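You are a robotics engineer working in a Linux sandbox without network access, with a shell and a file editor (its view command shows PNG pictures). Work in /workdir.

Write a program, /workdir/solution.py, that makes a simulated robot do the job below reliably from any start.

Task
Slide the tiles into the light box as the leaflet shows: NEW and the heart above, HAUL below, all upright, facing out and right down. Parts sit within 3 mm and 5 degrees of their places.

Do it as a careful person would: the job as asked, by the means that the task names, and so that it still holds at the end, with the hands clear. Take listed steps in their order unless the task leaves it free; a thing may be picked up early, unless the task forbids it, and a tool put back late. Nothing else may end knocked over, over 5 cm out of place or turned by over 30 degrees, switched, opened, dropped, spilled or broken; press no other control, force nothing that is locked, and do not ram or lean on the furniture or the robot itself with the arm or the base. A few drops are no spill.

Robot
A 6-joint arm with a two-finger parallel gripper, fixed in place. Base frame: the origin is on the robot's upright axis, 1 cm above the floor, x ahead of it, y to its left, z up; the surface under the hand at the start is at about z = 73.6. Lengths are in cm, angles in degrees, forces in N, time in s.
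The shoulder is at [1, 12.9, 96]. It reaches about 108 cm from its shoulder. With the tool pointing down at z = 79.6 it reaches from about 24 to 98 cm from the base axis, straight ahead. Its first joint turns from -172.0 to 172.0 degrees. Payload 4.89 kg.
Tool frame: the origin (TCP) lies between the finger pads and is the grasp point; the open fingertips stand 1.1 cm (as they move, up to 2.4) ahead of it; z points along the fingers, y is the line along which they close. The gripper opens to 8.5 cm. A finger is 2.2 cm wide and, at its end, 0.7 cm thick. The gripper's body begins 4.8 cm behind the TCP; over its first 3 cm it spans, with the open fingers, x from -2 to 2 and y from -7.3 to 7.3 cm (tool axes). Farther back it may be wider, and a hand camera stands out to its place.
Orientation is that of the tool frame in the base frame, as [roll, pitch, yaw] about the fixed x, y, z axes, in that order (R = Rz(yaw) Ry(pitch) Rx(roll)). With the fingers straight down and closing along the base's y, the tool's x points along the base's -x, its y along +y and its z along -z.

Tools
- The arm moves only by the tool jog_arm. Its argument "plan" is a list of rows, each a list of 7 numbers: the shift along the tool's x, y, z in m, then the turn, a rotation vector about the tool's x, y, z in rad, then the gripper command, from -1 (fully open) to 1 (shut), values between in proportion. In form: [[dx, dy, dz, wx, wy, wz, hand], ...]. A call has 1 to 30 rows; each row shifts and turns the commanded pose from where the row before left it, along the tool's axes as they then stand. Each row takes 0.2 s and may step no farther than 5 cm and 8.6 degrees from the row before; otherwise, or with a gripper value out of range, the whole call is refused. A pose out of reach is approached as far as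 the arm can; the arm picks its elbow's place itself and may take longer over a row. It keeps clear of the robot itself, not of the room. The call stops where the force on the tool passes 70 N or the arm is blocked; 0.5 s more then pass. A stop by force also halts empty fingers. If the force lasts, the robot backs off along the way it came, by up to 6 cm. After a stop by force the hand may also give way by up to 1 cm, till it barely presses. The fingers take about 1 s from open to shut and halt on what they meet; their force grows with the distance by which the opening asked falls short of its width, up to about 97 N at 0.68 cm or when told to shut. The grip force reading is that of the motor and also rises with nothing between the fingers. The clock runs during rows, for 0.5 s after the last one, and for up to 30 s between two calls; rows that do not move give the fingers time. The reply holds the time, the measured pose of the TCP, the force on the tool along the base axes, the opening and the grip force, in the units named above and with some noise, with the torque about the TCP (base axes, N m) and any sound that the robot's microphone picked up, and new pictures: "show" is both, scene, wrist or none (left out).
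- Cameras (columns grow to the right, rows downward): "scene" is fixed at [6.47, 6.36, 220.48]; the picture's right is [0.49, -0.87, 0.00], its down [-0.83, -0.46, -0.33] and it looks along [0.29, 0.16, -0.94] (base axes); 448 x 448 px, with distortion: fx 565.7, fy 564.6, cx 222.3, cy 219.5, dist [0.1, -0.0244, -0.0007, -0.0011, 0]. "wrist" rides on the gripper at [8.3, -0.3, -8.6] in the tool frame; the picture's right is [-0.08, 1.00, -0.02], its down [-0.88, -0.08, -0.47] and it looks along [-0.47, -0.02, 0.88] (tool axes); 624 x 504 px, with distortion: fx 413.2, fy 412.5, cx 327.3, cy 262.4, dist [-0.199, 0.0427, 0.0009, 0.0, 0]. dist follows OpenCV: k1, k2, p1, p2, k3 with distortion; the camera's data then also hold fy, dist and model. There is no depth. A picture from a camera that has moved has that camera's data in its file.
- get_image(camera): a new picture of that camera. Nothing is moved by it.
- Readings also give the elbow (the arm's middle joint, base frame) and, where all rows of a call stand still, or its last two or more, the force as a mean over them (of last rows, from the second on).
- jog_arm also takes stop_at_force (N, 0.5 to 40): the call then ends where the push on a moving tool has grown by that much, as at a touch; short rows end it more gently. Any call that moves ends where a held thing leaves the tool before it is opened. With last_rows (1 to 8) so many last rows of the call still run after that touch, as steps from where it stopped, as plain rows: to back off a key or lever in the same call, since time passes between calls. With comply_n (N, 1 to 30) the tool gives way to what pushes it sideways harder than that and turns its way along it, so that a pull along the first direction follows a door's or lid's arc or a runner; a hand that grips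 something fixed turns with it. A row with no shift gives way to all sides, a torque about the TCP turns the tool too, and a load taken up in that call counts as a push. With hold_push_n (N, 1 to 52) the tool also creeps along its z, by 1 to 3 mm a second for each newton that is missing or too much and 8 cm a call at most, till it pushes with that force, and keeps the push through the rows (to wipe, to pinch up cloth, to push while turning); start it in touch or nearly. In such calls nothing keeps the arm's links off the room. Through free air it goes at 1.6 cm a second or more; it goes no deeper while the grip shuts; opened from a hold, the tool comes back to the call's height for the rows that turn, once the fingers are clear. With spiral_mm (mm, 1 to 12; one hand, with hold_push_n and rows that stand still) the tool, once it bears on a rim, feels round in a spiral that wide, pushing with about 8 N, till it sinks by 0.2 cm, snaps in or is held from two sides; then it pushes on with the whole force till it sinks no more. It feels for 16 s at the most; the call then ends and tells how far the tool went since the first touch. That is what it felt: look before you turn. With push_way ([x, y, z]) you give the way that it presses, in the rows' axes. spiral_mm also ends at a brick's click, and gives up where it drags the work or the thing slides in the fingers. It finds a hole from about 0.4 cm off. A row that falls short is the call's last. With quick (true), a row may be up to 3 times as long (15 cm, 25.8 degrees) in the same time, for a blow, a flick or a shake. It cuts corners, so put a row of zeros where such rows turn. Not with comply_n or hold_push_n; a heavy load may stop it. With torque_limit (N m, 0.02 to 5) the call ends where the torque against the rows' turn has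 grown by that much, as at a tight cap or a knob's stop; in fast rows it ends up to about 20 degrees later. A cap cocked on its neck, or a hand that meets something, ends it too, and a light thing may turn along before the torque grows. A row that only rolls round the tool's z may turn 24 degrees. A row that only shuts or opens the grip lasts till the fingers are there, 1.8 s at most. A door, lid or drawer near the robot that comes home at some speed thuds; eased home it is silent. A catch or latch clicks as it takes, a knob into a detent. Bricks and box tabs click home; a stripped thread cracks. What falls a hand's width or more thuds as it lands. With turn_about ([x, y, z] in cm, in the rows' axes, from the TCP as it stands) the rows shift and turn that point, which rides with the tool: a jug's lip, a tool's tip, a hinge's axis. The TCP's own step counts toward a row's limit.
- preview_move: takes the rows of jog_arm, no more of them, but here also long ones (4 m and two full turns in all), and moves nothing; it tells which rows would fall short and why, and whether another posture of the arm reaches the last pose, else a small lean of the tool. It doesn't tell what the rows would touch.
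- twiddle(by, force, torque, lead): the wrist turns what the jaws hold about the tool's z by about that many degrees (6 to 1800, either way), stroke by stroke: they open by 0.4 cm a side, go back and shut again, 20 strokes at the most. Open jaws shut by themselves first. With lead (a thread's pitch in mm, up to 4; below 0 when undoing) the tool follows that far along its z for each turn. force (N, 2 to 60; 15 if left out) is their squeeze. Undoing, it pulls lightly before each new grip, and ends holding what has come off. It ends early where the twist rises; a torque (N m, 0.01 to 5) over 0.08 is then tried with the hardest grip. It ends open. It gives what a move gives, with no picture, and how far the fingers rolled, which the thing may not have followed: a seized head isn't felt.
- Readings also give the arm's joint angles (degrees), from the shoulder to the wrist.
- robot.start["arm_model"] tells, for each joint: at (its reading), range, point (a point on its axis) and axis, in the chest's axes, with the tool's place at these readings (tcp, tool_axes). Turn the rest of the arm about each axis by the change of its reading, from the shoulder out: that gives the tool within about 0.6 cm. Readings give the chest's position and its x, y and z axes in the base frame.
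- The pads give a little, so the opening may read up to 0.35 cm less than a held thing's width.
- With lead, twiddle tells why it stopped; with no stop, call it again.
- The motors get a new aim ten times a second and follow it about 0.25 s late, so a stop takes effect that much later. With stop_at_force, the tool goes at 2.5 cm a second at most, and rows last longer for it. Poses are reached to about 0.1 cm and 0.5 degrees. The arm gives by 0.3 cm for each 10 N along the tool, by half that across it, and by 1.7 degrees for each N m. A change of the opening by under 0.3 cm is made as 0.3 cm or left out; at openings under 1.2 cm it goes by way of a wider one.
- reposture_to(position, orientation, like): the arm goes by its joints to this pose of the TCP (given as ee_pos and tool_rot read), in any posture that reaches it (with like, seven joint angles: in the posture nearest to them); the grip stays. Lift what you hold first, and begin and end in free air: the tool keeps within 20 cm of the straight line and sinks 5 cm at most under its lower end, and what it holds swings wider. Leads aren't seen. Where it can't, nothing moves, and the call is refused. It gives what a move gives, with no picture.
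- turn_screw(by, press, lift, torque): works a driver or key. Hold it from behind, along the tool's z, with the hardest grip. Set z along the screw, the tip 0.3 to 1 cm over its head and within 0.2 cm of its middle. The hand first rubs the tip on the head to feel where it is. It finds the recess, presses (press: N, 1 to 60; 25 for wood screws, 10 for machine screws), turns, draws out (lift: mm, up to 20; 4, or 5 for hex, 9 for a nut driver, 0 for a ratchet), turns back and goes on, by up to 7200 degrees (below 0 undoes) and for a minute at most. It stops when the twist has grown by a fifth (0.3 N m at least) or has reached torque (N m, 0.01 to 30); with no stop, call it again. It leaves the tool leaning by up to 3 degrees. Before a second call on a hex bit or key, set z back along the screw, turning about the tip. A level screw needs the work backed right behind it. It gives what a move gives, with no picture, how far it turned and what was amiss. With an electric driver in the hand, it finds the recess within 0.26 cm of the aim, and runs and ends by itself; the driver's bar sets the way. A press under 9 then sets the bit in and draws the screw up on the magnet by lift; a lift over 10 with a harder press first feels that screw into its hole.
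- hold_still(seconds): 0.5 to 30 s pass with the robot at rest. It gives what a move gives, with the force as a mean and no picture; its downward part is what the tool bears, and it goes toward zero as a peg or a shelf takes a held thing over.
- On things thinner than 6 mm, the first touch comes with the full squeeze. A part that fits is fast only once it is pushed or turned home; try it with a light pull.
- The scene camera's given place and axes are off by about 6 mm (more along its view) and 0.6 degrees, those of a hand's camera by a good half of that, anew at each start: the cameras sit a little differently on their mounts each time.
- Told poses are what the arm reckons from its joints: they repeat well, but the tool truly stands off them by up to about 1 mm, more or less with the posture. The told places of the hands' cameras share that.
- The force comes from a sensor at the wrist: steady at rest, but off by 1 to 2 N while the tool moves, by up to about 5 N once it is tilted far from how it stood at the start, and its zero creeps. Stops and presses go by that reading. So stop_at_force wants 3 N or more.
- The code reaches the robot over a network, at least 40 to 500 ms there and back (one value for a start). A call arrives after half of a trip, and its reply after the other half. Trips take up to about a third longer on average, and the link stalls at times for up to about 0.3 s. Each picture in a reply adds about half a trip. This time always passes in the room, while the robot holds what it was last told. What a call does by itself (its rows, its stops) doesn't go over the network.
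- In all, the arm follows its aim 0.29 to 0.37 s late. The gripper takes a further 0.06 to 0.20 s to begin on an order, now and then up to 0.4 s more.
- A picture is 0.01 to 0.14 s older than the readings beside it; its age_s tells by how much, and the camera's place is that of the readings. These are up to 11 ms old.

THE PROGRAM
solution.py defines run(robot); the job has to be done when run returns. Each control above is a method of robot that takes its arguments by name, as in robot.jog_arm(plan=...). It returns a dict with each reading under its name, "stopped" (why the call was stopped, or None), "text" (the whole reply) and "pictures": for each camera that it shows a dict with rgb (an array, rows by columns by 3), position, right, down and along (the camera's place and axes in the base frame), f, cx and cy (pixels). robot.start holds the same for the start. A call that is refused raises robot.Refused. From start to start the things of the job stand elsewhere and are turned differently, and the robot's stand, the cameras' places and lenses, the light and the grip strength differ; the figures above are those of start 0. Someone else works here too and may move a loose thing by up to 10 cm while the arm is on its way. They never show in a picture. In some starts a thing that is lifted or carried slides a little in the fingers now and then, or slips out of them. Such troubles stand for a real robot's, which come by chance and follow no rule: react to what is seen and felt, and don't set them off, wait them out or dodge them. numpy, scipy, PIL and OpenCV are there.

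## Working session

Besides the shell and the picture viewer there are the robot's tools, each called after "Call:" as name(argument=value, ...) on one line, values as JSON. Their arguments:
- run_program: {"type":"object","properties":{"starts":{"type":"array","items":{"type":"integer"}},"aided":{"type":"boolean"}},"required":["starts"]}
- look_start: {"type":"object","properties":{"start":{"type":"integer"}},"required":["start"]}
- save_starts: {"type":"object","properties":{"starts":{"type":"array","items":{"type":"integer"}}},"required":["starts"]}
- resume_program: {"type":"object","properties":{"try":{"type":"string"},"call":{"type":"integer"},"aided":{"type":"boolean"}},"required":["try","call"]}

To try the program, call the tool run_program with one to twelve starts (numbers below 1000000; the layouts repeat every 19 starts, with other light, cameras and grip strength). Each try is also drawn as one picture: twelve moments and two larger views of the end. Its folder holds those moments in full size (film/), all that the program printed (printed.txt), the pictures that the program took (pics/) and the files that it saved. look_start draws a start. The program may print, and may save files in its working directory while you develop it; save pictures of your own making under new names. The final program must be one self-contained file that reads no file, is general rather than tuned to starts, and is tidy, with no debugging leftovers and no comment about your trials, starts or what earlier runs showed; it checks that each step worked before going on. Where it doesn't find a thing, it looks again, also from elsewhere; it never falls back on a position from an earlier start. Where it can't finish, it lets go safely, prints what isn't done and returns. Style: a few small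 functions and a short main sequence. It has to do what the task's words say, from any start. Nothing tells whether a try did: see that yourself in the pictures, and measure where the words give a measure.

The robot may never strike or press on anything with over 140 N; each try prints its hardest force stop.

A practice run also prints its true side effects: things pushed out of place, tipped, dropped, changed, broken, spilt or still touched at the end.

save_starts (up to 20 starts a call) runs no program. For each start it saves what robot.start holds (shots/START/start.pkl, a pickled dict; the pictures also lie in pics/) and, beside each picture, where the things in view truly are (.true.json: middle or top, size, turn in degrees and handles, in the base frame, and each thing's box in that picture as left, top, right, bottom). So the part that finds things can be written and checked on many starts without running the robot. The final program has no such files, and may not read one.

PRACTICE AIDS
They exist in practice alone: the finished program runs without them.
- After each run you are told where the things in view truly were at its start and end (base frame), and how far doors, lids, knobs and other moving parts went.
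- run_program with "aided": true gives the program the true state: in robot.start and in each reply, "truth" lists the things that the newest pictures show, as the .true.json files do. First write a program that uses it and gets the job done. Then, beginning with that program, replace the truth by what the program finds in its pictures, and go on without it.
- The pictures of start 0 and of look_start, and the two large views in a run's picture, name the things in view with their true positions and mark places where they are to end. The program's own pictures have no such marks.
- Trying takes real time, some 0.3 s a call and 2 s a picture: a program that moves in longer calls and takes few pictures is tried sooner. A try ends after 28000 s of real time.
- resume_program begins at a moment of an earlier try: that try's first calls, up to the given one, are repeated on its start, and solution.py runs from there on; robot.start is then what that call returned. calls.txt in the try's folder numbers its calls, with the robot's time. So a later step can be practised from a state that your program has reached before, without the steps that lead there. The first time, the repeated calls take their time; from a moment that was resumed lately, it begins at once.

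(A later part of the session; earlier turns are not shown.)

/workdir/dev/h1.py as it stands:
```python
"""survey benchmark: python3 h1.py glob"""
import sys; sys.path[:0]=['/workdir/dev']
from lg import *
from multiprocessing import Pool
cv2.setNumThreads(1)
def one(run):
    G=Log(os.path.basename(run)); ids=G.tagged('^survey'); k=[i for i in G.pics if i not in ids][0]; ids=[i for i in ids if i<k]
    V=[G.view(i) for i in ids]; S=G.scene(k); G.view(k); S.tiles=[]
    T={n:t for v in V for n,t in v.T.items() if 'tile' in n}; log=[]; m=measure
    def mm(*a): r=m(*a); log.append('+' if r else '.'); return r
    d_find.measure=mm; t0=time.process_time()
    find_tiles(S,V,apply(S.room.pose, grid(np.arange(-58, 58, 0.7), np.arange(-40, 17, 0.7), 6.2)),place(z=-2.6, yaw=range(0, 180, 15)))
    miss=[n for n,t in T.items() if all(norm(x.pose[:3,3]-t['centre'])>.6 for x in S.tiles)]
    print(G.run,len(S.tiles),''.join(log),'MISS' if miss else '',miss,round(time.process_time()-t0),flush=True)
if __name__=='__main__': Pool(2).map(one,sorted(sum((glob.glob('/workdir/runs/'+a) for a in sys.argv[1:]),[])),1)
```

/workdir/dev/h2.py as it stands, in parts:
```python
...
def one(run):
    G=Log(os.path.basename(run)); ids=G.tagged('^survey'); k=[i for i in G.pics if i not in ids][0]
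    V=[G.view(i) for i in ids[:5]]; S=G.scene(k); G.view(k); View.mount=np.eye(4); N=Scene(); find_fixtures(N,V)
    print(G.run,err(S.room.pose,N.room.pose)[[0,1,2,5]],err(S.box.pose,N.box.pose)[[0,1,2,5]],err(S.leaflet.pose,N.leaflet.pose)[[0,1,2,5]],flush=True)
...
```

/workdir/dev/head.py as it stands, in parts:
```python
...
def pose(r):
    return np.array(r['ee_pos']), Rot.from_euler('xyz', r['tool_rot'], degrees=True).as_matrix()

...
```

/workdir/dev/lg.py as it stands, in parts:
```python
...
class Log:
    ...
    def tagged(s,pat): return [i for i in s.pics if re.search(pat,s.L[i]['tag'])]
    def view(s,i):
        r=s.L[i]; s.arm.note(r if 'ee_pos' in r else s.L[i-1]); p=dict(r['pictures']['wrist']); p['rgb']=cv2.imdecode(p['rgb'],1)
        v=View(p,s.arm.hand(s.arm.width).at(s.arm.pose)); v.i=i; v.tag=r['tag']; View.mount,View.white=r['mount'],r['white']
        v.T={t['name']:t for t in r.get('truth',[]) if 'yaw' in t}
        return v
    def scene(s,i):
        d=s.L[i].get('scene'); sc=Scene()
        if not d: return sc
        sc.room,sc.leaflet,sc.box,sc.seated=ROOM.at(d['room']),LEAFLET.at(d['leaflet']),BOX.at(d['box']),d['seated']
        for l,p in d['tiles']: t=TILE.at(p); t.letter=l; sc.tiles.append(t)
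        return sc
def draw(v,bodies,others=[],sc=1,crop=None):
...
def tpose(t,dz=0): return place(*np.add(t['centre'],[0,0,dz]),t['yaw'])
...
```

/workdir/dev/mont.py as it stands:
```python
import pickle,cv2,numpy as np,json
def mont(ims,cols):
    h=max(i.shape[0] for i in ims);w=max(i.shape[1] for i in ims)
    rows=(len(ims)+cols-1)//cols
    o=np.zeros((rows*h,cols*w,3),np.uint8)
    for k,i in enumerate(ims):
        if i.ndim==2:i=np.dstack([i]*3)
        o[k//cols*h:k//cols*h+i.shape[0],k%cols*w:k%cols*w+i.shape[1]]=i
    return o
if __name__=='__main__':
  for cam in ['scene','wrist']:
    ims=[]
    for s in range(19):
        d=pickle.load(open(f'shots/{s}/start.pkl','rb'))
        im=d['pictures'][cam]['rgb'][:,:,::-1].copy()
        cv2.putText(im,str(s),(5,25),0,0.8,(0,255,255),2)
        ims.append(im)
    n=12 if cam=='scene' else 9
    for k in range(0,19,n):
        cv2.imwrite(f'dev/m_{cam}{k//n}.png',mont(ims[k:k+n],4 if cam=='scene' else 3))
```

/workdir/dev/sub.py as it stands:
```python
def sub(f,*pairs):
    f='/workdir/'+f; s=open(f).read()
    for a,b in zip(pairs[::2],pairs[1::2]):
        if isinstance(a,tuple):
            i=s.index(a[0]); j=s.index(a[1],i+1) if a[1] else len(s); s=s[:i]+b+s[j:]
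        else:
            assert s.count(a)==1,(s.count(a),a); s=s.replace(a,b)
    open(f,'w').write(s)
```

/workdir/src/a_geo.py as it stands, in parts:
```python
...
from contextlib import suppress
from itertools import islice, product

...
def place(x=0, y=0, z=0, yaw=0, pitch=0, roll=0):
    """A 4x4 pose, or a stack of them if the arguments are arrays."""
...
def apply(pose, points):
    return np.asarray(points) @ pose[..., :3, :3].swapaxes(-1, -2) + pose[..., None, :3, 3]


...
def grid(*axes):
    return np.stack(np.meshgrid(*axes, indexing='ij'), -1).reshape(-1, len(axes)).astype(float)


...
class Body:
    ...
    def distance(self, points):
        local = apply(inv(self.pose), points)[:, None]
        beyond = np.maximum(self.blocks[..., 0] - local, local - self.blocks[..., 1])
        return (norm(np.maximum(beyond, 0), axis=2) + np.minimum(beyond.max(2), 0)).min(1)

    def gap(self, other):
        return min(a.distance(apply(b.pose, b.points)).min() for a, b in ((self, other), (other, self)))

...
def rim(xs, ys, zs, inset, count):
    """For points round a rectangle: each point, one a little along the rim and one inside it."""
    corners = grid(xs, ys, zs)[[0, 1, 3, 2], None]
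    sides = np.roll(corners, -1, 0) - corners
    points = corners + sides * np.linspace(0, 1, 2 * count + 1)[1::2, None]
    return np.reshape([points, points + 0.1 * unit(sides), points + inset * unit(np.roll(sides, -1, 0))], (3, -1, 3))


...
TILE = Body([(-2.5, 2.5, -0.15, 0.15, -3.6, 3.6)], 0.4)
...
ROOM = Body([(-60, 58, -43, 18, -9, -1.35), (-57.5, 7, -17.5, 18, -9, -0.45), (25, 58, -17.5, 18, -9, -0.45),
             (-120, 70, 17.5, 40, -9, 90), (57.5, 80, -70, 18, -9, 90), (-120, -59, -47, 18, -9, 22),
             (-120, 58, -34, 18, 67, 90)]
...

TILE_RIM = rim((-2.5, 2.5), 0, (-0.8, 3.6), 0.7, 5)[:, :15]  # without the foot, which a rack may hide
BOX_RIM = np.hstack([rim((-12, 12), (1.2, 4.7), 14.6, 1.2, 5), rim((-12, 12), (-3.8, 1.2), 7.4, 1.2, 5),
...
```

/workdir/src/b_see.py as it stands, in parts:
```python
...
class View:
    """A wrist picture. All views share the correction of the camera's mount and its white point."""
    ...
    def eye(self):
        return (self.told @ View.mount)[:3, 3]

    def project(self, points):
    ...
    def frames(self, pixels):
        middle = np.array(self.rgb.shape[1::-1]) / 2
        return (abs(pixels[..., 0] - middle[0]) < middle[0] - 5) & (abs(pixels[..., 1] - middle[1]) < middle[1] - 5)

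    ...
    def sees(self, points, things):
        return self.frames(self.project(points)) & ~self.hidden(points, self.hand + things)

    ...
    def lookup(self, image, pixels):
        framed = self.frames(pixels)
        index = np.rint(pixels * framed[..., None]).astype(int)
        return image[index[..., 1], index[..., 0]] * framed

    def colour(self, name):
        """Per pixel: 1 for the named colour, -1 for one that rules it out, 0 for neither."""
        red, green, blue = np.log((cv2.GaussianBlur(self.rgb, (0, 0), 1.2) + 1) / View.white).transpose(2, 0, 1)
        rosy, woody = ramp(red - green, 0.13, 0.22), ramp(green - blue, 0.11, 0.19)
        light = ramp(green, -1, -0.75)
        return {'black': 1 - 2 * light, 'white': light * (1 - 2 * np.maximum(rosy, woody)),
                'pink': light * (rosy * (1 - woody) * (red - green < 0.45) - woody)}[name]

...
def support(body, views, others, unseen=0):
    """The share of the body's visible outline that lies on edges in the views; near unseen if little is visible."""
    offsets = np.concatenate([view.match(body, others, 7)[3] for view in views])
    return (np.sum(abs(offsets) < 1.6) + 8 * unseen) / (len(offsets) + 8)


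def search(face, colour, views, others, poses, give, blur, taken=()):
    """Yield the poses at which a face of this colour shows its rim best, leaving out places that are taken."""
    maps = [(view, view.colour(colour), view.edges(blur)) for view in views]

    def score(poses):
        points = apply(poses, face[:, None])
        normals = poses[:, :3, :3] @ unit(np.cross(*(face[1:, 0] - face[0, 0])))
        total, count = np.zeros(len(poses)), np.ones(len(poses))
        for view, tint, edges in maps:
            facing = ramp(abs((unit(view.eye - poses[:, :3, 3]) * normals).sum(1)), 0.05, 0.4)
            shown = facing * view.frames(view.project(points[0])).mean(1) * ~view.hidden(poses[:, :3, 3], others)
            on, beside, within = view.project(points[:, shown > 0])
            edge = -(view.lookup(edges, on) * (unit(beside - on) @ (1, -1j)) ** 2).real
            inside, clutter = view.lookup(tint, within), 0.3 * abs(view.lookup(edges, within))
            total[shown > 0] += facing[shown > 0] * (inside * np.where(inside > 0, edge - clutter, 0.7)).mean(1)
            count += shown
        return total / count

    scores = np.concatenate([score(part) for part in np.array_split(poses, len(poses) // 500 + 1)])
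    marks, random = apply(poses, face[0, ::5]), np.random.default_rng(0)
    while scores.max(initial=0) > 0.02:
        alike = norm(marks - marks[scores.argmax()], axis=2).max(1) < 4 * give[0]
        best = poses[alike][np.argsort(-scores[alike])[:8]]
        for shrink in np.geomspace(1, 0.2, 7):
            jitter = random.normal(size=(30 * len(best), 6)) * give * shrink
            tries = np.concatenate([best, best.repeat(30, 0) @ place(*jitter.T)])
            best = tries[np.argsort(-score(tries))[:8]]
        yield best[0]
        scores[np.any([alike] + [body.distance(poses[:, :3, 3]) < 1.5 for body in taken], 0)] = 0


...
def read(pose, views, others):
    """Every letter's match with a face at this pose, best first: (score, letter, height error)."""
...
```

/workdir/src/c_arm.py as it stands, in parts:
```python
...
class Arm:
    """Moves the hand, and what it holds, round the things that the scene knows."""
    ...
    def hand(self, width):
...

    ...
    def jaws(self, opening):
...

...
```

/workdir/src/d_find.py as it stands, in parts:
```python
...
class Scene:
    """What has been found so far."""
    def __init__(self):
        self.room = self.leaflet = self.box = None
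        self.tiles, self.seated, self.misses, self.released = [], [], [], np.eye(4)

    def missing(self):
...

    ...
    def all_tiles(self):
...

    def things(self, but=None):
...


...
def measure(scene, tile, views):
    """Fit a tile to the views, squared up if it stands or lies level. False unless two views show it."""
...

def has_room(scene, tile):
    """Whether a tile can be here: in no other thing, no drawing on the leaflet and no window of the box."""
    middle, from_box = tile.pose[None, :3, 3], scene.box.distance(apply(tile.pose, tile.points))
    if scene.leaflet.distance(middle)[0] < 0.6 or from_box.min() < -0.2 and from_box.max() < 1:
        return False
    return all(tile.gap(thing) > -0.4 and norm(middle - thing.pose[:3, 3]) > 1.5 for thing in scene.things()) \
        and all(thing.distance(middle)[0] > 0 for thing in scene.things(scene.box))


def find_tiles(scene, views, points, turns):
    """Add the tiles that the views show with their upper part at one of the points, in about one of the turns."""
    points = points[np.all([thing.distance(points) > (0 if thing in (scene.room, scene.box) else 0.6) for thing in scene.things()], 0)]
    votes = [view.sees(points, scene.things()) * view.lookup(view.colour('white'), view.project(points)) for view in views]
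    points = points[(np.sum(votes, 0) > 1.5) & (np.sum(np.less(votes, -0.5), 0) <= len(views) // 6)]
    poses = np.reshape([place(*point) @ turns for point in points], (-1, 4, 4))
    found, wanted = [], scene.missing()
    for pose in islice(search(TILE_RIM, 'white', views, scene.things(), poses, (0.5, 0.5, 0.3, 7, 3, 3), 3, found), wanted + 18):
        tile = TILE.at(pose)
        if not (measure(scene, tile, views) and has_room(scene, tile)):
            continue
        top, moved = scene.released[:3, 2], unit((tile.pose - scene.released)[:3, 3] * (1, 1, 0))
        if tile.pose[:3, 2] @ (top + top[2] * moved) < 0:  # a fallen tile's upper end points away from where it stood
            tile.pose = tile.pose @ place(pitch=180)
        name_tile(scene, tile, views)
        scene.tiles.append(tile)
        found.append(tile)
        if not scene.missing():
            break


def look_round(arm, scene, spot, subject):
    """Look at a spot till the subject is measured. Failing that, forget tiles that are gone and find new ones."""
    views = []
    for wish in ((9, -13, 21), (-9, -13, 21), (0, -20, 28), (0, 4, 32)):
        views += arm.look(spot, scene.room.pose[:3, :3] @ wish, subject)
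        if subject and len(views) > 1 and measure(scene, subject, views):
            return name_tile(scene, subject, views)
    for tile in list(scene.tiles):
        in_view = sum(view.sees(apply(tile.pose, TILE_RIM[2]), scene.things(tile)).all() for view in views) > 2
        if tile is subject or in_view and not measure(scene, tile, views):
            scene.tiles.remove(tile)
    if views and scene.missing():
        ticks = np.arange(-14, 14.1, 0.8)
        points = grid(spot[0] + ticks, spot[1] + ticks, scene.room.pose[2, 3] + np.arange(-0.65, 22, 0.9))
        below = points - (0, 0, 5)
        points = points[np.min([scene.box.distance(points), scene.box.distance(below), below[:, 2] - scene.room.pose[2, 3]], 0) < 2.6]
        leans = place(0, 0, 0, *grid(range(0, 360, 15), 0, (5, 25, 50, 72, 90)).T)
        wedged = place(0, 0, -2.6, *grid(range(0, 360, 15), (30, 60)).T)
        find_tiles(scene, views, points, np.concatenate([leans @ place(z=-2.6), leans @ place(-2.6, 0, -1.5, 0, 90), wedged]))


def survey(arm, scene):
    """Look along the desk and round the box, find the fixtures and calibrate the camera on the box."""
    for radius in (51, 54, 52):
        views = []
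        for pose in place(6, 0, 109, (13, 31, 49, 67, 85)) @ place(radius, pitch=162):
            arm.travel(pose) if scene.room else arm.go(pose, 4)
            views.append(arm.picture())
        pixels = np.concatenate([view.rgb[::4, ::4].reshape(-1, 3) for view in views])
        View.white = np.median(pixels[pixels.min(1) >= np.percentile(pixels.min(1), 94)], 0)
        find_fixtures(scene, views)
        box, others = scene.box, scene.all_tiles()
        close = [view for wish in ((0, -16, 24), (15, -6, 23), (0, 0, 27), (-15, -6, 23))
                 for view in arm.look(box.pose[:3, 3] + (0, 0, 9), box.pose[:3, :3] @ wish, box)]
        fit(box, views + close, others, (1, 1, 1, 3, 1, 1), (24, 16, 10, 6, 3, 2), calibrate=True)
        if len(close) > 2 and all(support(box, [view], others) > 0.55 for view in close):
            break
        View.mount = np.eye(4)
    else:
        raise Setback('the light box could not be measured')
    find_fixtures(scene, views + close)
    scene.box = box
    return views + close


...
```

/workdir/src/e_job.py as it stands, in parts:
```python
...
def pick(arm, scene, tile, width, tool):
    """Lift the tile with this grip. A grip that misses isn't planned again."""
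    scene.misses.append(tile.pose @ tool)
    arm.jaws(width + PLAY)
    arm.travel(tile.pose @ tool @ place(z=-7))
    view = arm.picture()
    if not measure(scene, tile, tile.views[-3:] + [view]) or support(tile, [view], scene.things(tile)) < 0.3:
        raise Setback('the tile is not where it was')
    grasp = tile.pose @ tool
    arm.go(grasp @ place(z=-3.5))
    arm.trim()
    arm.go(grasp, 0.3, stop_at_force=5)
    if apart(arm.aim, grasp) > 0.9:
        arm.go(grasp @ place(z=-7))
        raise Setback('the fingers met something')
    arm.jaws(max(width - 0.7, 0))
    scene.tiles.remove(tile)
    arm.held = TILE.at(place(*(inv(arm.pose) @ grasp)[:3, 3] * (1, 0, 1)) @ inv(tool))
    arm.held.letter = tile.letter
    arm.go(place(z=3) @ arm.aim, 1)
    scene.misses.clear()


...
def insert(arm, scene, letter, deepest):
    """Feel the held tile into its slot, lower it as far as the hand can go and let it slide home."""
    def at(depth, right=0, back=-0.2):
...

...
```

```bash
cd /workdir/dev && cat > i3.py <<'E'
import sys,re,glob
for f in sorted(sum((glob.glob('/workdir/runs/%s/trace.txt'%a) for a in sys.argv[1:]),[])):
    out=[];w=None;inj=False;L=open(f).read().split('\n')
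    for k,l in enumerate(L):
        m=re.search(r' plan(_grip)? .*(True|False) (\S+) ',l)
        if m: w=m[3]
        if 'pick/go' in l and re.search(r'pick/jaws',L[k-1]+L[k-2]) and 'pick/jaws' in L[k-1]+(L[k-2] if 'INJECT' in L[k-1] else ''): out.append('f' if w=='0.3' else 'e'); inj='INJECT' in L[k-1]
        if l.strip().endswith('INJECT'): inj=True
        if 'SETBACK the tile is not in the fingers' in l:
            row=re.findall(r'row (\d+)',' '.join(L[k-4:k]))
            out.append('i' if inj else '*%s'%(row[-1] if row else '')+' ')
    print(f.split('/')[-2],''.join(out))
E
python3 i3.py '012*' '013*' '016*'
```

```text
012_start1 f*5 f*7 fff*5 ffff*4 ffff
012_start10 fffffffff
012_start15 f*12 eeefffffffff
012_start17 fffffffff
012_start2 fffee*5 e*10 eff*5 f*4 fffff
012_start3 fffff*23 e*2 e* e*2 e* e* e* e* e* e* e* 
012_start5 feefff*8 ef*12 eeee*4 e*11 eeee
012_start8 f
013_start2001 ffieeffiffiffieeeeeeefifffef
013_start2002 fieeffffiffife*1 ee*3 eeeffie*16 f*4 e*5 ee*19 e*26 fiffeeeeee*4 e
013_start2003 ffiffififfieefffif
013_start2004 fffieeeeffiffiefffieeffif
013_start2005 fifffieee* eeffifieefffiffff
013_start2006 fiffiffieeeeeefife*4 e*16 e*5 effiefff*5 eefeefff
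013_start2007 fieeeeffffiffiffife*16 eeeeeeffieeeef
013_start2008 ffiffieeee* eeffieeeffie
013_start2009 ffieffifieeffiffif
013_start2010 fffifffifieeeffifeffif
016_start2011 ffiffieefffifieffiee
016_start2012 fiffiffifffifffiff
016_start2013 ffiffifffiffiffiee*18 
016_start2014 fieffief*5 fififif*5 ee*5 e
016_start2015 fifeffieeffifeifffi
016_start2016 fifff*13 eeffifeef*5 fiffifif
```

```bash
cd /workdir && export OMP_NUM_THREADS=1 OPENBLAS_NUM_THREADS=1 && python3 - <<'E'
import sys; sys.path.insert(0,'dev')
from sub import sub
sub('src/d_find.py',('    if views and scene.missing():\n        ticks','def survey'),'''    if views and scene.missing():
        find_fallen(scene, views, spot)


''','def look_round(','''def find_fallen(scene, views, spot):
    """Find tiles that lie, lean or stand in any way round a spot, on the desk or on the box."""
    ticks, floor = np.arange(-14, 14.1, 0.8), scene.room.pose[2, 3]
    points = grid(spot[0] + ticks, spot[1] + ticks, floor + np.arange(-0.65, 22, 0.9))
    below = points - (0, 0, 5)
    points = points[np.min([scene.box.distance(points), scene.box.distance(below), below[:, 2] - floor], 0) < 2.6]
    leans = place(0, 0, 0, *grid(range(0, 360, 15), 0, (5, 25, 50, 72, 90)).T)
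    wedged = place(0, 0, -2.6, *grid(range(0, 360, 15), (30, 60)).T)
    find_tiles(scene, views, points, np.concatenate([leans @ place(z=-2.6), leans @ place(-2.6, 0, -1.5, 0, 90), wedged]))


def look_round(''')
sub('src/e_job.py','arm.jaws(max(width - 0.7, 0))','arm.jaws(width - 0.3)')
E
cd dev && cat > j0.py <<'E'
"""collect drop cases: python3 j0.py glob"""
from lg import *
os.makedirs('cases',exist_ok=True)
for run in sorted(sum((glob.glob('/workdir/runs/'+a) for a in sys.argv[1:]),[])):
    run=os.path.basename(run); G=Log(run); tr=open('/workdir/runs/%s/trace.txt'%run).read()
    for k in map(int,re.findall(r'(\d+) SETBACK the tile is not in the fingers',tr)):
        end=[int(x) for x in re.findall(r'(\d+) look_round',tr) if int(x)>k]
        if not end: continue
        ids=[i for i in G.tagged('look_round') if k<i<=end[0]]
        if len(ids)<3: continue
        V=[G.view(i) for i in ids]; S=G.scene(ids[0]); S.released=G.L[ids[0]]['scene'].get('released',np.eye(4)); sub=S.tiles.pop()
        if norm((sub.pose-S.released)[:2,3])>.1: continue
        T={n:t for v in V for n,t in v.T.items() if 'tile' in n and all(norm(x.pose[:3,3]-t['centre'])>1 for x in S.all_tiles())}
        if len(T)!=1 or S.missing()!=1: continue
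        t=list(T.values())[0]
        if abs(t['centre']-sub.pose[:3,3])[:2].max()>12: continue
        d=dict(start=G.L[0],L={j:G.L[j] for i in ids for j in (i-1,i)},ids=ids,T=t,spot=sub.pose[:3,3])
        pickle.dump(d,open('cases/%s_%d.pkl'%(run.replace('start',''),k),'wb'))
E
cat > j1.py <<'E'
"""fallen benchmark: python3 j1.py glob"""
from lg import *
from multiprocessing import Pool
cv2.setNumThreads(1)
def load(f):
    d=pickle.load(open(f,'rb')); G=Log.__new__(Log); G.L=d['L']; G.arm=Arm(types.SimpleNamespace(start=d['start']),Scene())
    V=[G.view(i) for i in d['ids']]; S=G.scene(d['ids'][0]); S.released=G.L[d['ids'][0]]['scene'].get('released',np.eye(4)); d['letter']=S.tiles.pop().letter; G.arm.scene=S; G.arm.aim=G.arm.pose
    return d,G,V,S
def one(f):
    d,G,V,S=load(f); t=d['T']; n=len(S.tiles); log=[]; t0=time.process_time()
    def mm(sc,tile,v):
        near=norm(tile.pose[:3,3]-t['centre'])<1.2; r=measure(sc,tile,v); log.append('.+oO'[r+2*near]); return r
    d_find.measure=mm; find_fallen(S,V,d['spot']); B=inv(S.room.pose)
    e=norm(S.tiles[-1].pose[:3,3]-t['centre']) if len(S.tiles)>n else -1
    if 0<=e<.45: pickle.dump((S.tiles[-1].letter,S.tiles[-1].pose),open(f[:-3]+'pose','wb'))
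    else: print(os.path.basename(f)[:-4],'%.1f'%e,''.join(log),(B@tpose(t))[:3,3].round(1),t['tilt'],round(time.process_time()-t0),flush=True)
    return 0<=e<.45,len(log),time.process_time()-t0
if __name__=='__main__':
    R=np.array(Pool(2).map(one,sorted(sum((glob.glob('cases/%s.pkl'%a) for a in sys.argv[1:]),[])),1)); print(len(R),R.mean(0))
E
python3 j0.py '012*' '013*' '016*'; ls cases | wc -l; timeout 560 python3 j1.py '*'
```

```text
43multiprocessing.pool.RemoteTraceback: 
"""
Traceback (most recent call last):
  File "/workdir/dev/j1.py", line 13, in one
    d_find.measure=mm; find_fallen(S,V,d['spot']); B=inv(S.room.pose)
                       ~~~~~~~~~~~^^^^^^^^^^^^^^^
  File "/workdir/src/d_find.py", line 115, in find_fallen
    find_tiles(scene, views, points, np.concatenate([leans @ place(z=-2.6), leans @ place(-2.6, 0, -1.5, 0, 90), wedged]))
    ~~~~~~~~~~^^^^^^^^^^^^^^^^^^^^^^^^^^^^^^^^^^^^^^^^^^^^^^^^^^^^^^^^^^^^^^^^^^^^^^^^^^^^^^^^^^^^^^^^^^^^^^^^^^^^^^^^^^^^
  File "/workdir/src/d_find.py", line 89, in find_tiles
    votes = [view.sees(points, scene.things()) * view.lookup(view.colour('white'), view.project(points)) for view in views]
             ~~~~~~~~~^^^^^^^^^^^^^^^^^^^^^^^^
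  File "/workdir/src/b_see.py", line 38, in sees
    return self.frames(self.project(points)) & ~self.hidden(points, self.hand + things)
                                                                    ~~~~~~~~~~^~~~~~~~
TypeError: unsupported operand type(s) for +: 'Body' and 'list'
"""

The above exception was the direct cause of the following exception:

Traceback (most recent call last):
  File "/workdir/dev/j1.py", line 19, in <module>
    R=np.array(Pool(2).map(one,sorted(sum((glob.glob('cases/%s.pkl'%a) for a in sys.argv[1:]),[])),1)); print(len(R),R.mean(0))
               ~~~~~~~~~~~^^^^^^^^^^^^^^^^^^^^^^^^^^^^^^^^^^^^^^^^^^^^^^^^^^^^^^^^^^^^^^^^^^^^^^^^^^^
TypeError: unsupported operand type(s) for +: 'Body' and 'list'
```

```bash
cd /workdir && export OMP_NUM_THREADS=1 OPENBLAS_NUM_THREADS=1 && python3 - <<'E'
import sys; sys.path.insert(0,'dev')
from sub import sub
sub('dev/lg.py','View(p,s.arm.hand(s.arm.width).at(s.arm.pose))','View(p,[s.arm.hand(s.arm.width).at(s.arm.pose)]+([TILE.at(r["held"])] if "held" in r else []))')
sub('dev/j0.py',"        if norm((sub.pose-S.released)[:2,3])>.1: continue\n","",
"        if len(T)!=1 or S.missing()!=1: continue\n        t=list(T.values())[0]\n","        T=[t for n,t in T.items() if len(T)==1 or sub.letter and n.split()[-2]==sub.letter.lower()]\n        if not T: continue\n        t=T[0]\n")
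sub('dev/j1.py',"    e=norm(S.tiles[-1]","    S.tiles[n:]=sorted(S.tiles[n:],key=lambda x:-norm(x.pose[:3,3]-t['centre']))\n    e=norm(S.tiles[-1]")
E
cd dev; python3 j0.py '012*' '013*' '016*'; ls cases | wc -l; python3 j1.py '*'
```

```text
71
013_2003_95 1.3 ..o+ [-42.9  -4.7   3.7] 5 16
013_2003_492 -1.0 .................... [-42.5 -13.2   3.7] 5 22
013_2004_314 -1.0 o...o.....++......+ [-29.4  -1.6   2.4] 90 22
013_2005_369 -1.0 ..............+.... [-35.9 -13.1   2.6] 90 20
013_2007_409 -1.0 ....oo.....+......+ [34.5 -6.1  4.2] 52 13
013_2007_55 8.2 + [-35.4  -8.5   0.2] 90 23
016_2011_141 -1.0 ...+.+++...+......+ [-34.2 -11.    2.5] 90 37
016_2013_142 -1.0 ..OO.....o...O..O.O [55.5  2.2  2.6] 90 15
Still running in the background as job /tmp/bash_jobs.1000/ca7f27626bc4 (pid 5212).
```

```bash
tail -4 /tmp/bash_jobs.1000/ca7f27626bc4/stdout; cd /workdir/dev && export OMP_NUM_THREADS=1 OPENBLAS_NUM_THREADS=1 && cat > j2.py <<'E'
from j1 import *
ims=[]
for a in sys.argv[1:]:
    d,G,V,S=load('cases/%s.pkl'%a); col=[]
    for v in (V+V)[:4]: v.tag=a; col.append(draw(v,[],[],1,(np.array(d['T']['centre']),170)))
    ims.append(np.vstack(col))
cv2.imwrite('a.png',np.hstack(ims))
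E
python3 j2.py $(awk 'NF>6{print $1}' /tmp/bash_jobs.1000/ca7f27626bc4/stdout)
```

```text
016_2015_59 1.6 +................... [40.6 -6.4  3.6] 1 14
016_2016_480 -1.0 ................... [-41.7 -13.    2.6] 90 21
016_2016_282 -1.0 +.....+............ [-34.   -9.6   2.6] 90 36
71 [ 0.85  6.21 18.08]
```

View /workdir/dev/a.png

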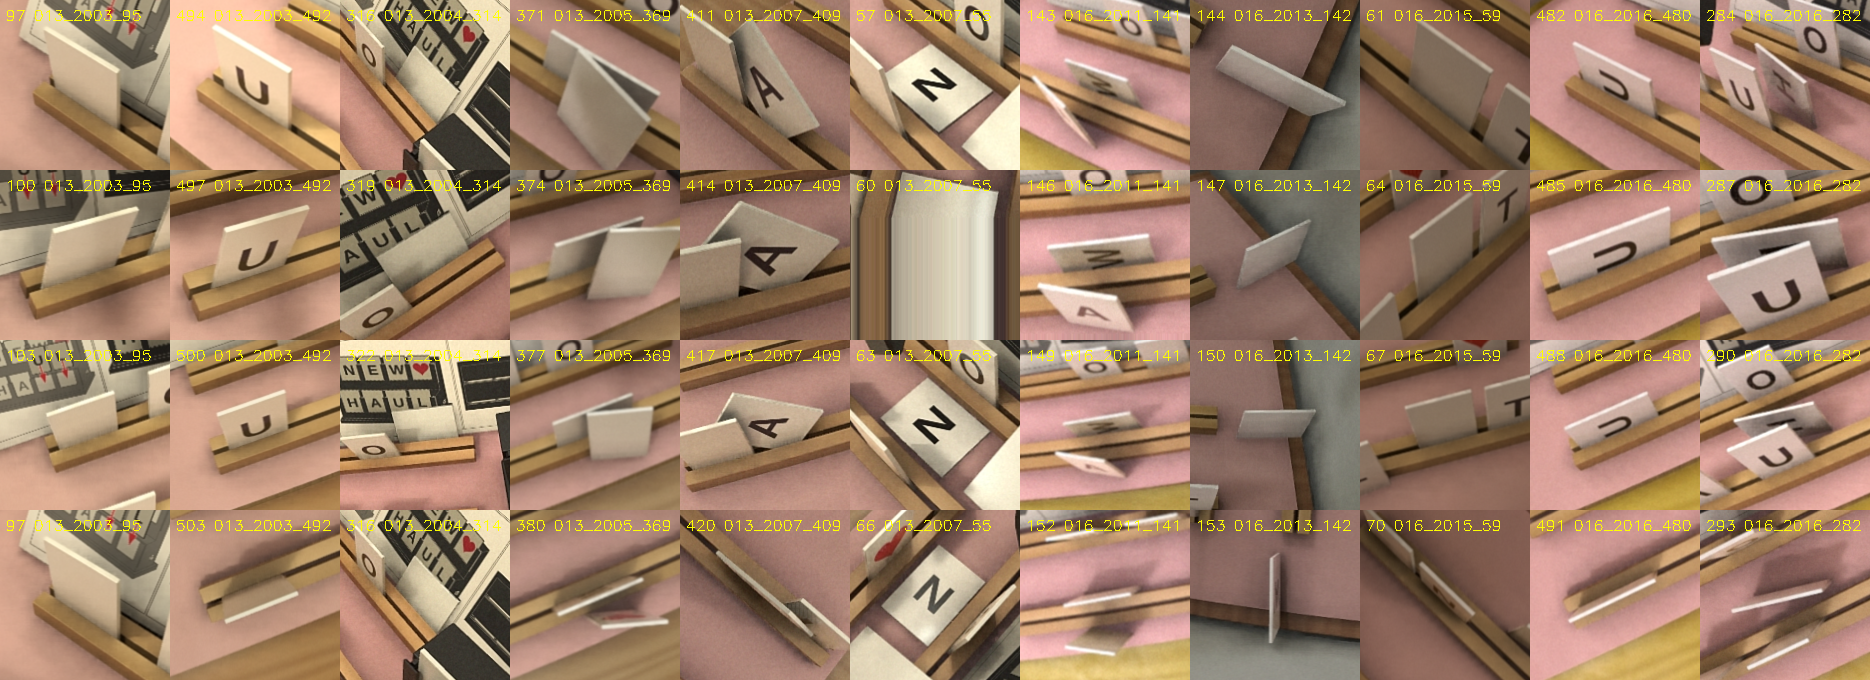

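```bash
cd /workdir/dev && export OMP_NUM_THREADS=1 OPENBLAS_NUM_THREADS=1 && cat > j3.py <<'E'
from j1 import *
ims=[]
for a in sys.argv[1:]:
    d,G,V,S=load('cases/%s.pkl'%a); col=[]; out=[]
    for v in (V+V)[:4]:
        c=v.colour('white'); px=v.project(np.add(d['T']['centre'],[0,0,1.9])[None]); l=np.log((v.lookup(cv2.GaussianBlur(v.rgb,(0,0),1.2),px)[0] if v.frames(px)[0] else np.ones(3))/View.white)
        out.append('%.2f/%.2f/%.1f'%(l[0]-l[1],l[1]-l[2],l[1]))
        v.lens['rgb']=np.uint8(np.dstack([127+127*c]*3)); v.tag=a; col.append(draw(v,[],[],.7,(np.array(d['T']['centre']),200)))
    print(a,View.white,*out)
    ims.append(np.vstack(col))
cv2.imwrite('a.png',np.hstack(ims))
E
python3 j3.py $(awk 'NF>6{print $1}' /tmp/bash_jobs.1000/ca7f27626bc4/stdout)
```

```text
013_2003_95 [228.9  216.34 183.66] 0.08/0.03/-0.2 0.07/0.02/-0.2 0.07/0.03/-0.2 0.08/0.03/-0.2
013_2003_492 [228.9  216.34 183.66] 0.09/0.03/-0.0 0.10/0.05/-0.2 0.10/0.04/-0.2 0.13/0.10/-0.5
013_2004_314 [237.35 221.84 185.98] -0.00/0.01/-0.0 0.01/0.00/-0.2 -0.00/0.00/0.0 -0.00/0.01/-0.0
013_2005_369 [182.3  173.78 160.22] -0.01/0.02/-0.1 0.10/0.09/-0.9 -0.02/-0.00/0.1 0.01/0.01/0.1
013_2007_409 [216.79 207.05 179.73] 0.07/0.02/-0.3 0.06/0.02/-0.4 0.08/0.02/-0.2 0.06/0.03/-0.3
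013_2007_55 [216.79 207.05 179.73] -0.01/-0.01/0.1 -0.05/-0.14/-5.3 0.01/-0.01/0.0 0.01/-0.00/-0.7
016_2011_141 [213.23 201.97 194.39] 0.02/0.02/-0.1 -0.02/-0.01/0.0 0.01/0.02/-0.0 0.06/0.02/-0.0
016_2013_142 [229.94 226.78 214.3 ] 0.06/0.02/-0.4 0.06/0.03/-0.5 0.06/0.02/-0.5 0.06/-0.00/-0.4
016_2015_59 [207.77 188.91 166.86] 0.07/0.05/-0.6 0.06/0.06/-0.6 0.07/0.07/-0.5 0.05/0.03/-0.4
016_2016_480 [205.03 187.55 178.69] 0.07/0.02/-0.1 0.06/0.02/-0.0 0.06/0.01/-0.1 -0.00/0.01/0.1
016_2016_282 [205.03 187.55 178.69] 0.05/0.01/-0.2 0.05/0.02/-0.6 0.03/0.02/-0.4 0.01/-0.00/0.0
```

View /workdir/dev/a.png

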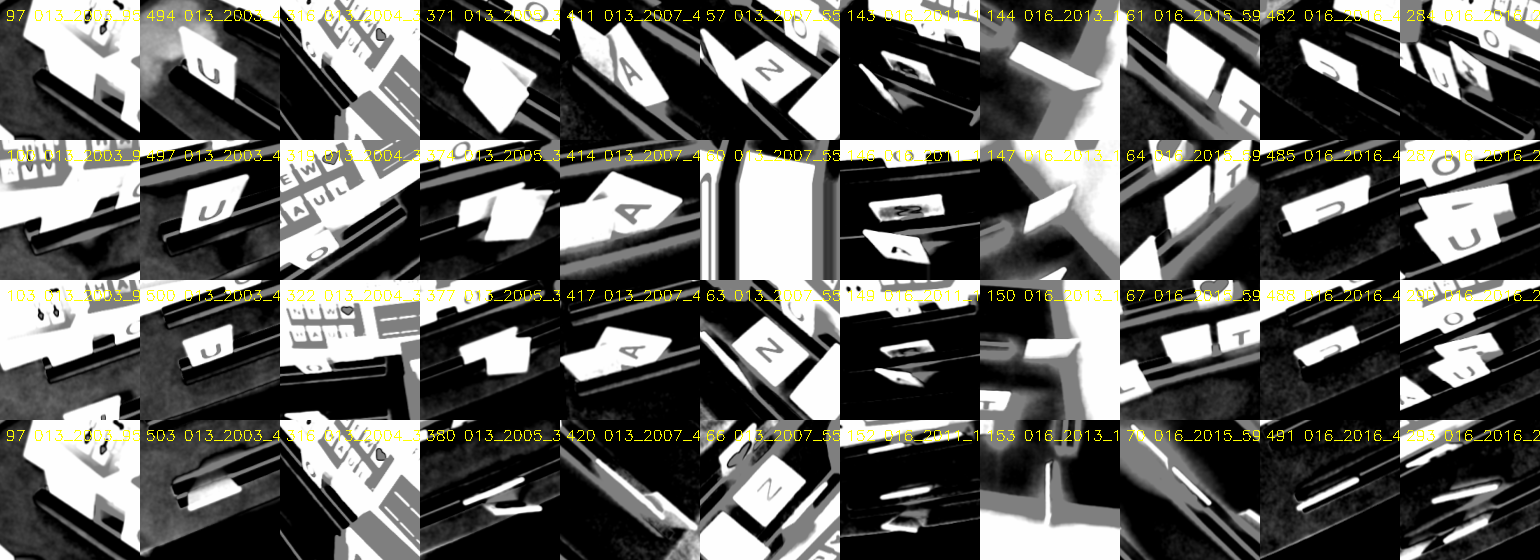

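```bash
cd /workdir && export OMP_NUM_THREADS=1 OPENBLAS_NUM_THREADS=1 && python3 - <<'E'
import sys; sys.path.insert(0,'dev')
from sub import sub
sub('src/d_find.py',"""    votes = [view.sees(points, scene.things()) * view.lookup(view.colour('white'), view.project(points)) for view in views]
""","""    votes = [view.lookup(cv2.dilate(view.colour('white'), np.ones((9, 9))), view.project(points))
             * view.sees(points, scene.things()) for view in views]
""")
sub('src/a_geo.py','(57.5, 80, -70','(58.9, 80, -70')
E
cd dev; python3 j1.py $(awk 'NF>6{print $1}' /tmp/bash_jobs.1000/ca7f27626bc4/stdout)
```

```text
013_2003_95 1.3 ..o+ [-42.9  -4.7   3.7] 5 23
013_2003_492 -1.0 ............+....... [-42.5 -13.2   3.7] 5 33
013_2004_314 -1.0 o...o......+....... [-29.4  -1.6   2.4] 90 36
013_2005_369 -1.0 ................... [-35.9 -13.1   2.6] 90 28
013_2007_409 -1.0 .....o..oo....+...+ [34.5 -6.1  4.2] 52 18
013_2007_55 8.2 + [-35.4  -8.5   0.2] 90 39
016_2011_141 -1.0 ...+.+++...+......+ [-34.2 -11.    2.5] 90 58
016_2015_59 1.6 +................... [40.6 -6.4  3.6] 1 21
016_2016_480 -1.0 ................... [-41.7 -13.    2.6] 90 31
016_2016_282 -1.0 ..+.......+....+... [-34.   -9.6   2.6] 90 56
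11 [ 0.09 14.55 32.69]
```

```bash
cd /workdir/dev && export OMP_NUM_THREADS=1 OPENBLAS_NUM_THREADS=1 && cat > j4.py <<'E'
from j1 import *
import inspect
src=inspect.getsource(search).replace('    scores = np.concatenate','    HOOK.update(score=score,poses=poses)\n    scores = HOOK["scores"] = np.concatenate').replace('    marks, random','    scores=scores.copy()\n    marks, random')
HOOK={}; exec(src); d_find.search=search
for a in sys.argv[1:]:
    d,G,V,S=load('cases/%s.pkl'%a); t=d['T']; B=inv(S.room.pose); log=[]
    def mm(sc,tile,v):
        log.append('%.2f%s'%(HOOK['score'](tile.pose[None])[0],(B@tile.pose)[:3,3].round().astype(int).tolist())); return measure(sc,tile,v)
    d_find.measure=mm; n=len(S.tiles); find_fallen(S,V,d['spot']); del S.tiles[n:]
    near=norm(HOOK['poses'][:,:3,3]-t['centre'],axis=1)<1
    print(a,(B@tpose(t))[:3,3],len(HOOK['poses']),near.sum(),'best near %.2f'%HOOK['scores'][near].max(initial=0),'max %.2f'%HOOK['scores'].max(),*log[:4],log[-1])
    if near.any():
        T=TILE.at(HOOK['poses'][near][HOOK['scores'][near].argmax()]); ok=measure(S,T,V); print('   ',ok,has_room(S,T),T.pose[:3,3]-t['centre'],'%.2f'%HOOK['score'](T.pose[None])[0],[round(support(T,[v],S.things()),2) for v in V],[round(T.gap(x),1) for x in S.things()])
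E
python3 j4.py 013_2003_492 016_2016_480 016_2011_141 013_2003_95 & python3 j4.py 016_2015_59 016_2016_282 013_2007_55 013_2007_409 > o2.txt; wait; cat /workdir/dev/o2.txt
```

```text
013_2003_492 [-42.5  -13.22   3.71] 313344 1231 best near 0.20 max 0.38 0.56[-44, -14, 5] 0.38[-33, -1, 7] 0.37[-37, -1, 7] 0.48[-41, -13, 4] 0.35[-44, -12, 1]
    False True [ 0.74 -0.4   0.45] 0.20 [0.2, 0.22, 0.18, 0.27] [0.5, 9.8, 17.2, 82.2, 83.5, 7.4, 20.3, 25.7, 36.7, 18.8, 24.5]
016_2016_480 [-41.68 -12.96   2.58] 294624 1013 best near 0.19 max 0.30 0.34[-32, 0, 6] 0.38[-33, -1, 7] 0.36[-34, 0, 6] 0.37[-37, 1, 6] 0.39[-29, -1, 4]
    False False [ 0.63  0.47 -0.22] 0.19 [0.12, 0.31, 0.12, 0.55] [-0.4, 8.8, 18.1, 7.6, 74.0, 82.0, 20.6, 26.1, 31.7, 37.3, 19.6, 25.3]
016_2011_141 [-34.2  -10.98   2.51] 630144 890 best near 0.17 max 0.45 0.50[-13, -14, 5] 0.65[-11, -9, 14] 0.61[-8, -9, 12] 0.46[-8, -14, 5] 0.57[-12, -9, 13]
    True True [-0.11 -0.03  0.03] 0.21 [0.76, 0.81, 0.76, 0.7] [0.5, 8.1, 9.0, 6.3, 66.9, 60.4, 74.8, 6.4, 3.4, 73.9, 11.5, 16.8]
013_2003_95 [-42.95  -4.69   3.71] 361440 1752 best near 0.30 max 0.55 0.66[-44, -5, 5] 0.66[-44, -5, 5] 0.62[-44, -5, 4] 0.62[-42, -5, 5] 0.62[-42, -5, 5]
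    True True [-0.04 -0.04 -0.09] 0.47 [0.79, 0.86, 0.86] [0.1, 1.6, 20.9, 84.3, 10.8, 68.7, 84.6, 67.7, 2.8, 7.6, 10.2, 22.4]
016_2015_59 [40.59 -6.41  3.58] 158688 1458 best near 0.28 max 0.44 0.58[42, -6, 5] 0.58[29, 3, 5] 0.54[42, -6, 4] 0.58[42, -6, 4] 0.40[40, -5, 2]
    False False [ 0.59 -0.47  0.37] 0.28 [0.44, 0.34, 0.43, 0.4] [-0.4, 46.5, 31.9, 69.7, 0.9, 61.8, 11.7, 77.7, 2.3, 6.3, 77.9]
016_2016_282 [-34.05  -9.64   2.58] 613152 1024 best near 0.19 max 0.42 0.55[-12, -15, 5] 0.55[-17, -14, 5] 0.53[-35, -13, 4] 0.44[-21, -4, 4] 0.44[-17, -11, 14]
    False True [ 0.36 -0.24  0.68] 0.19 [0.45, 0.25, 0.17, 0.28] [1.0, 5.3, 10.5, 3.4, 66.2, 74.2, 5.3, 2.2, 12.8, 18.3, 23.9, 29.5]
013_2007_55 [-35.36  -8.5    0.19] 479520 1810 best near 0.38 max 0.47 0.60[-27, -7, 1] 0.60[-27, -7, 1]
    True True [ 0.   -0.09  0.08] 0.47 [0.66, 0.81, 0.72, 0.89] [0.3, 3.2, 13.2, 67.7, 2.0, 75.7, 59.7, 76.2, 61.3, 1.4, 2.4, 1.7]
013_2007_409 [34.5  -6.13  4.19] 124416 907 best near 0.18 max 0.25 0.50[45, 3, 5] 0.51[48, 3, 5] 0.34[37, -7, 5] 0.25[34, -4, 0] 0.54[30, -7, 4]
    False True [ 0.78 -0.08 -0.24] 0.18 [0.34, 0.28, 0.42, 0.29] [-0.4, 40.1, 24.5, 4.6, 1.3, 11.3, 63.5, 43.4, 37.8, 32.2, 26.6, 43.6]
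```

```bash
cd /workdir && export OMP_NUM_THREADS=1 OPENBLAS_NUM_THREADS=1 && python3 - <<'E'
import sys; sys.path.insert(0,'dev')
from sub import sub
sub('src/a_geo.py',"TILE_RIM = rim((-2.5, 2.5), 0, (-0.8, 3.6), 0.7, 5)[:, :15]  # without the foot, which a rack may hide","TILE_RIM = rim((-2.5, 2.5), 0, (-3.6, 3.6), 0.7, 6)")
sub('src/b_see.py','''give, blur, taken=()):
    """Yield the poses at which a face of this colour shows its rim best, leaving out places that are taken."""''','''give, blur, allowed=lambda poses: 1, taken=()):
    """Yield the allowed poses at which a face of this colour shows its rim best, leaving out places that are taken."""''',
'''        total, count = np.zeros''','''        upper = points[0, ..., 2] > poses[:, 2:3, 3] - 1.3  # a rack may hide the foot
        total, count = np.zeros''',
'''            total[shown > 0] += facing[shown > 0] * (inside * np.where(inside > 0, edge - clutter, 0.7)).mean(1)
''','''            merit = inside * np.where(inside > 0, edge - clutter, 0.7)
            total[shown > 0] += facing[shown > 0] * merit.mean(1, where=upper[shown > 0])
''',
'''    marks, random = apply(poses, face[0, ::5])''','''    poses, scores = poses[scores > 0.05], scores[scores > 0.05] * allowed(poses[scores > 0.05])
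    marks, random = apply(poses, face[0, ::5])''',
'while scores.max(initial=0) > 0.02:','while scores.any():',
'np.argsort(-score(tries))[:8]','np.argsort(-score(tries) * allowed(tries))[:8]')
sub('src/d_find.py',('def has_room','def find_tiles'),'''def has_room(scene, poses):
    """Per pose, whether a tile can be there: resting on something, in nothing, no drawing and no window of the box."""
    points = apply(poses, grid((0, -2.5, 2.5), 0, (0, -3.6, 3.6)))
    room, leaflet, box, *tiles = (thing.distance(points.reshape(-1, 3)).reshape(-1, 9) for thing in scene.things())
    resting = (points[..., 2].min(1) < scene.room.pose[2, 3] + 2.1) | (box.min(1) < 1)
    clear = [gaps.min(1) > -0.5 for gaps in (room, leaflet, box)] + [gaps[:, 0] > 0.05 for gaps in tiles]
    return np.all([resting, *clear, leaflet[:, 0] > 0.6, (box.min(1) > -0.1) | (box.max(1) > 1.2)], 0)


''',('    poses = np.reshape([place(*point)','        top, moved'),'''    poses = np.reshape([place(*point) @ turns for point in points], (-1, 4, 4))
    foot = poses[:, 2, 3] - abs(poses[:, 2, :3]) @ (2.5, 0.15, 3.6) - scene.room.pose[2, 3]
    poses = poses[(-1.4 < foot) & ((foot < 2) | (scene.box.distance(poses[:, :3, 3] - (0, 0, 2)) < 2.8))]
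    found, allowed = [], partial(has_room, scene)
    poses = search(TILE_RIM, 'white', views, scene.things(), poses, (0.5, 0.5, 0.3, 7, 3, 3), 3, allowed, found)
    for tile in map(TILE.at, islice(poses, scene.missing() + 22)):
        if not (measure(scene, tile, views) and allowed(tile.pose[None])[0]) \\
                or any(norm((tile.pose - other.pose)[:, 3]) < 1.5 for other in scene.all_tiles()):
            continue
''',('    ticks, floor = np.arange','def look_round'),'''    ticks = np.arange(-14, 14.1, 0.8)
    points = grid(spot[0] + ticks, spot[1] + ticks, scene.room.pose[2, 3] + np.arange(-0.7, 21, 0.85))
    leans = np.concatenate([grid(range(0, 180, 15), 0, range(0, 180, 30)), grid(range(0, 180, 15), 90, 0),
                            grid(range(0, 360, 15), (18, 38, 58, 76), (0, 90))])
    turns = place(yaw=leans[:, 0], roll=leans[:, 1]) @ place(z=-1.7, pitch=leans[:, 2])
    find_tiles(scene, views, points[(points[:, 2] < scene.room.pose[2, 3] + 8) | (scene.box.distance(points) < 7)], turns)


''','scene.things(tile)).all() for view in views) > 2','scene.things(tile)).mean() > 0.55 for view in views) > 2')
sub('src/a_geo.py','from itertools','from functools import partial\nfrom itertools')
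E
cd dev; python3 j1.py $(awk 'NF>6{print $1}' /tmp/bash_jobs.1000/ca7f27626bc4/stdout)
```

```text
013_2004_314 -1.0 ......+................ [-29.4  -1.6   2.4] 90 29
013_2005_369 -1.0 ++..................... [-35.9 -13.1   2.6] 90 19
013_2007_55 8.2 + [-35.4  -8.5   0.2] 90 22
11 [ 0.73 13.82 22.43]
```

```bash
cd /workdir/dev && export OMP_NUM_THREADS=1 OPENBLAS_NUM_THREADS=1 && sed -i "s/G.tagged('^survey')/G.tagged('^survey|^find_racked')/" h1.py && cat h2.py | head -20; (python3 j1.py '*'; python3 h1.py '012*' '016*' '013_start200[1-4]'; python3 h2.py '012*' '016*') > o1.txt 2>&1; cat o1.txt | cut -c1-200
```

```text
"""fixture benchmark"""
import sys; sys.path[:0]=['/workdir/dev']
from lg import *
from multiprocessing import Pool
cv2.setNumThreads(1)
def mx(found,key):
    print('   ',[(round(float(key(b)),2),round(bearing(b.pose[:,0]))) for b in found]) if found[0].blocks is BOX.blocks else 0
    return max(found,key=key)
d_find.max=mx
def one(run):
    G=Log(os.path.basename(run)); ids=G.tagged('^survey'); k=[i for i in G.pics if i not in ids][0]
    V=[G.view(i) for i in ids[:5]]; S=G.scene(k); G.view(k); View.mount=np.eye(4); N=Scene(); find_fixtures(N,V)
    print(G.run,err(S.room.pose,N.room.pose)[[0,1,2,5]],err(S.box.pose,N.box.pose)[[0,1,2,5]],err(S.leaflet.pose,N.leaflet.pose)[[0,1,2,5]],flush=True)
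if __name__=='__main__': Pool(2).map(one,sorted(sum((glob.glob('/workdir/runs/'+a) for a in sys.argv[1:]),[])),1)
Still running in the background as job /tmp/bash_jobs.1000/58d8d73bd744 (pid 5376).
```

```bash
cd /workdir/dev && grep -v '^    \[' o1.txt | cut -c1-130 | sed 's/  */ /g'
```

```text
013_2004_314 -1.0 ......+................ [-29.4 -1.6 2.4] 90 31
013_2005_369 -1.0 ++..................... [-35.9 -13.1 2.6] 90 20
013_2007_55 8.2 + [-35.4 -8.5 0.2] 90 23
016_2011_325 0.5 ..O [-11.9 -13.9 5.8] 0 54
71 [ 0.94 5.77 19.99]
012_start10 10 ++++++++++ [] 14
012_start1 10 +++++++++.+ [] 14
012_start15 10 ++++++++++ [] 13
012_start17 10 ++++++++++ [] 15
012_start2 10 ++.++++++.++ [] 16
012_start3 10 ++++++++++ [] 14
012_start8 10 ++++++++++ [] 13
012_start5 10 ++++++++++ [] 14
013_start2001 10 ++++++++++ [] 14
013_start2002 10 +++++++.+.++ [] 17
013_start2003 10 ++++++++++ [] 13
013_start2004 10 +++++++++..+ [] 14
016_start2011 10 +++++++++.+ [] 14
016_start2012 10 ++++++++++ [] 15
016_start2013 10 ++++++++++ [] 14
016_start2014 10 ++++++++++ [] 14
016_start2015 9 ++++++++.+...... MISS ['letter a tile'] 17
016_start2016 10 ++++++.+.+++ [] 16
012_start10 [-0.13 -0.01 0.41 -0.03] [-0.12 0.05 0.5 -0.35] [-0.05 -0.19 0.31 0.17]
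012_start1 [ 0.15 0.21 -0.46 -0.15] [ 0.23 0.19 -0.27 -0.04] [ 0.25 0.45 -0.21 0.92]
012_start15 [ 0.49 -0.51 0.85 -0.14] [ 0.22 -0.48 0.66 -0.32] [ 0.24 -0.63 0.4 -0.32]
012_start17 [ 0.49 0. 0.24 -0.39] [-0.05 0.47 0.03 -0.35] [0.48 0.22 0.22 0.15]
012_start2 [ 0.46 0.35 0.57 -0.24] [ 0.35 0.61 0.08 -0.15] [0.3 0.24 0.6 1.25]
012_start3 [ 0.39 -0.38 0.35 -0.22] [ 0.1 -0.37 0.34 -0.35] [ 0.3 -0.53 0.08 -0.48]
012_start5 [ 0.14 -0.42 0.09 0.15] [-0.15 -0.38 0.03 0.12] [-0.12 -0.43 -0.25 -0.3 ]
012_start8 [ 1.42 -0.23 -0.48 -0.14] [ 0.02 -0.16 -0.33 -0.06] [ 0.1 0.02 -0.46 -0.79]
016_start2011 [ 0.13 0.17 -0.14 -0.1 ] [ 0.3 0.27 -0.34 -0.37] [ 0.23 0.25 -0.08 0.36]
016_start2012 [ 0.15 -0.26 -0.23 -0.04] [ 0.33 -0.08 -0.01 0.13] [ 0.06 -0.29 -0.27 -0.47]
016_start2013 [ 0.05 0.05 -0.18 -0.07] [ 0.02 0.14 -0.11 -0.28] [ 0.03 0.11 -0.14 0.11]
016_start2014 [ 0.52 -0.17 0.34 -0.32] [ 0.41 -0.15 0.07 -0.21] [ 0.42 -0.03 0.15 -0.03]
016_start2015 [ 0.47 -0.45 0.55 -0.28] [-0.02 -0.38 0.33 -0.19] [ 0.11 -0.26 0.16 -0.62]
016_start2016 [ 0.37 0.31 0.34 -0.21] [ 0.15 0.68 -0.37 -0.16] [0.39 0.2 0.32 1.05]
```

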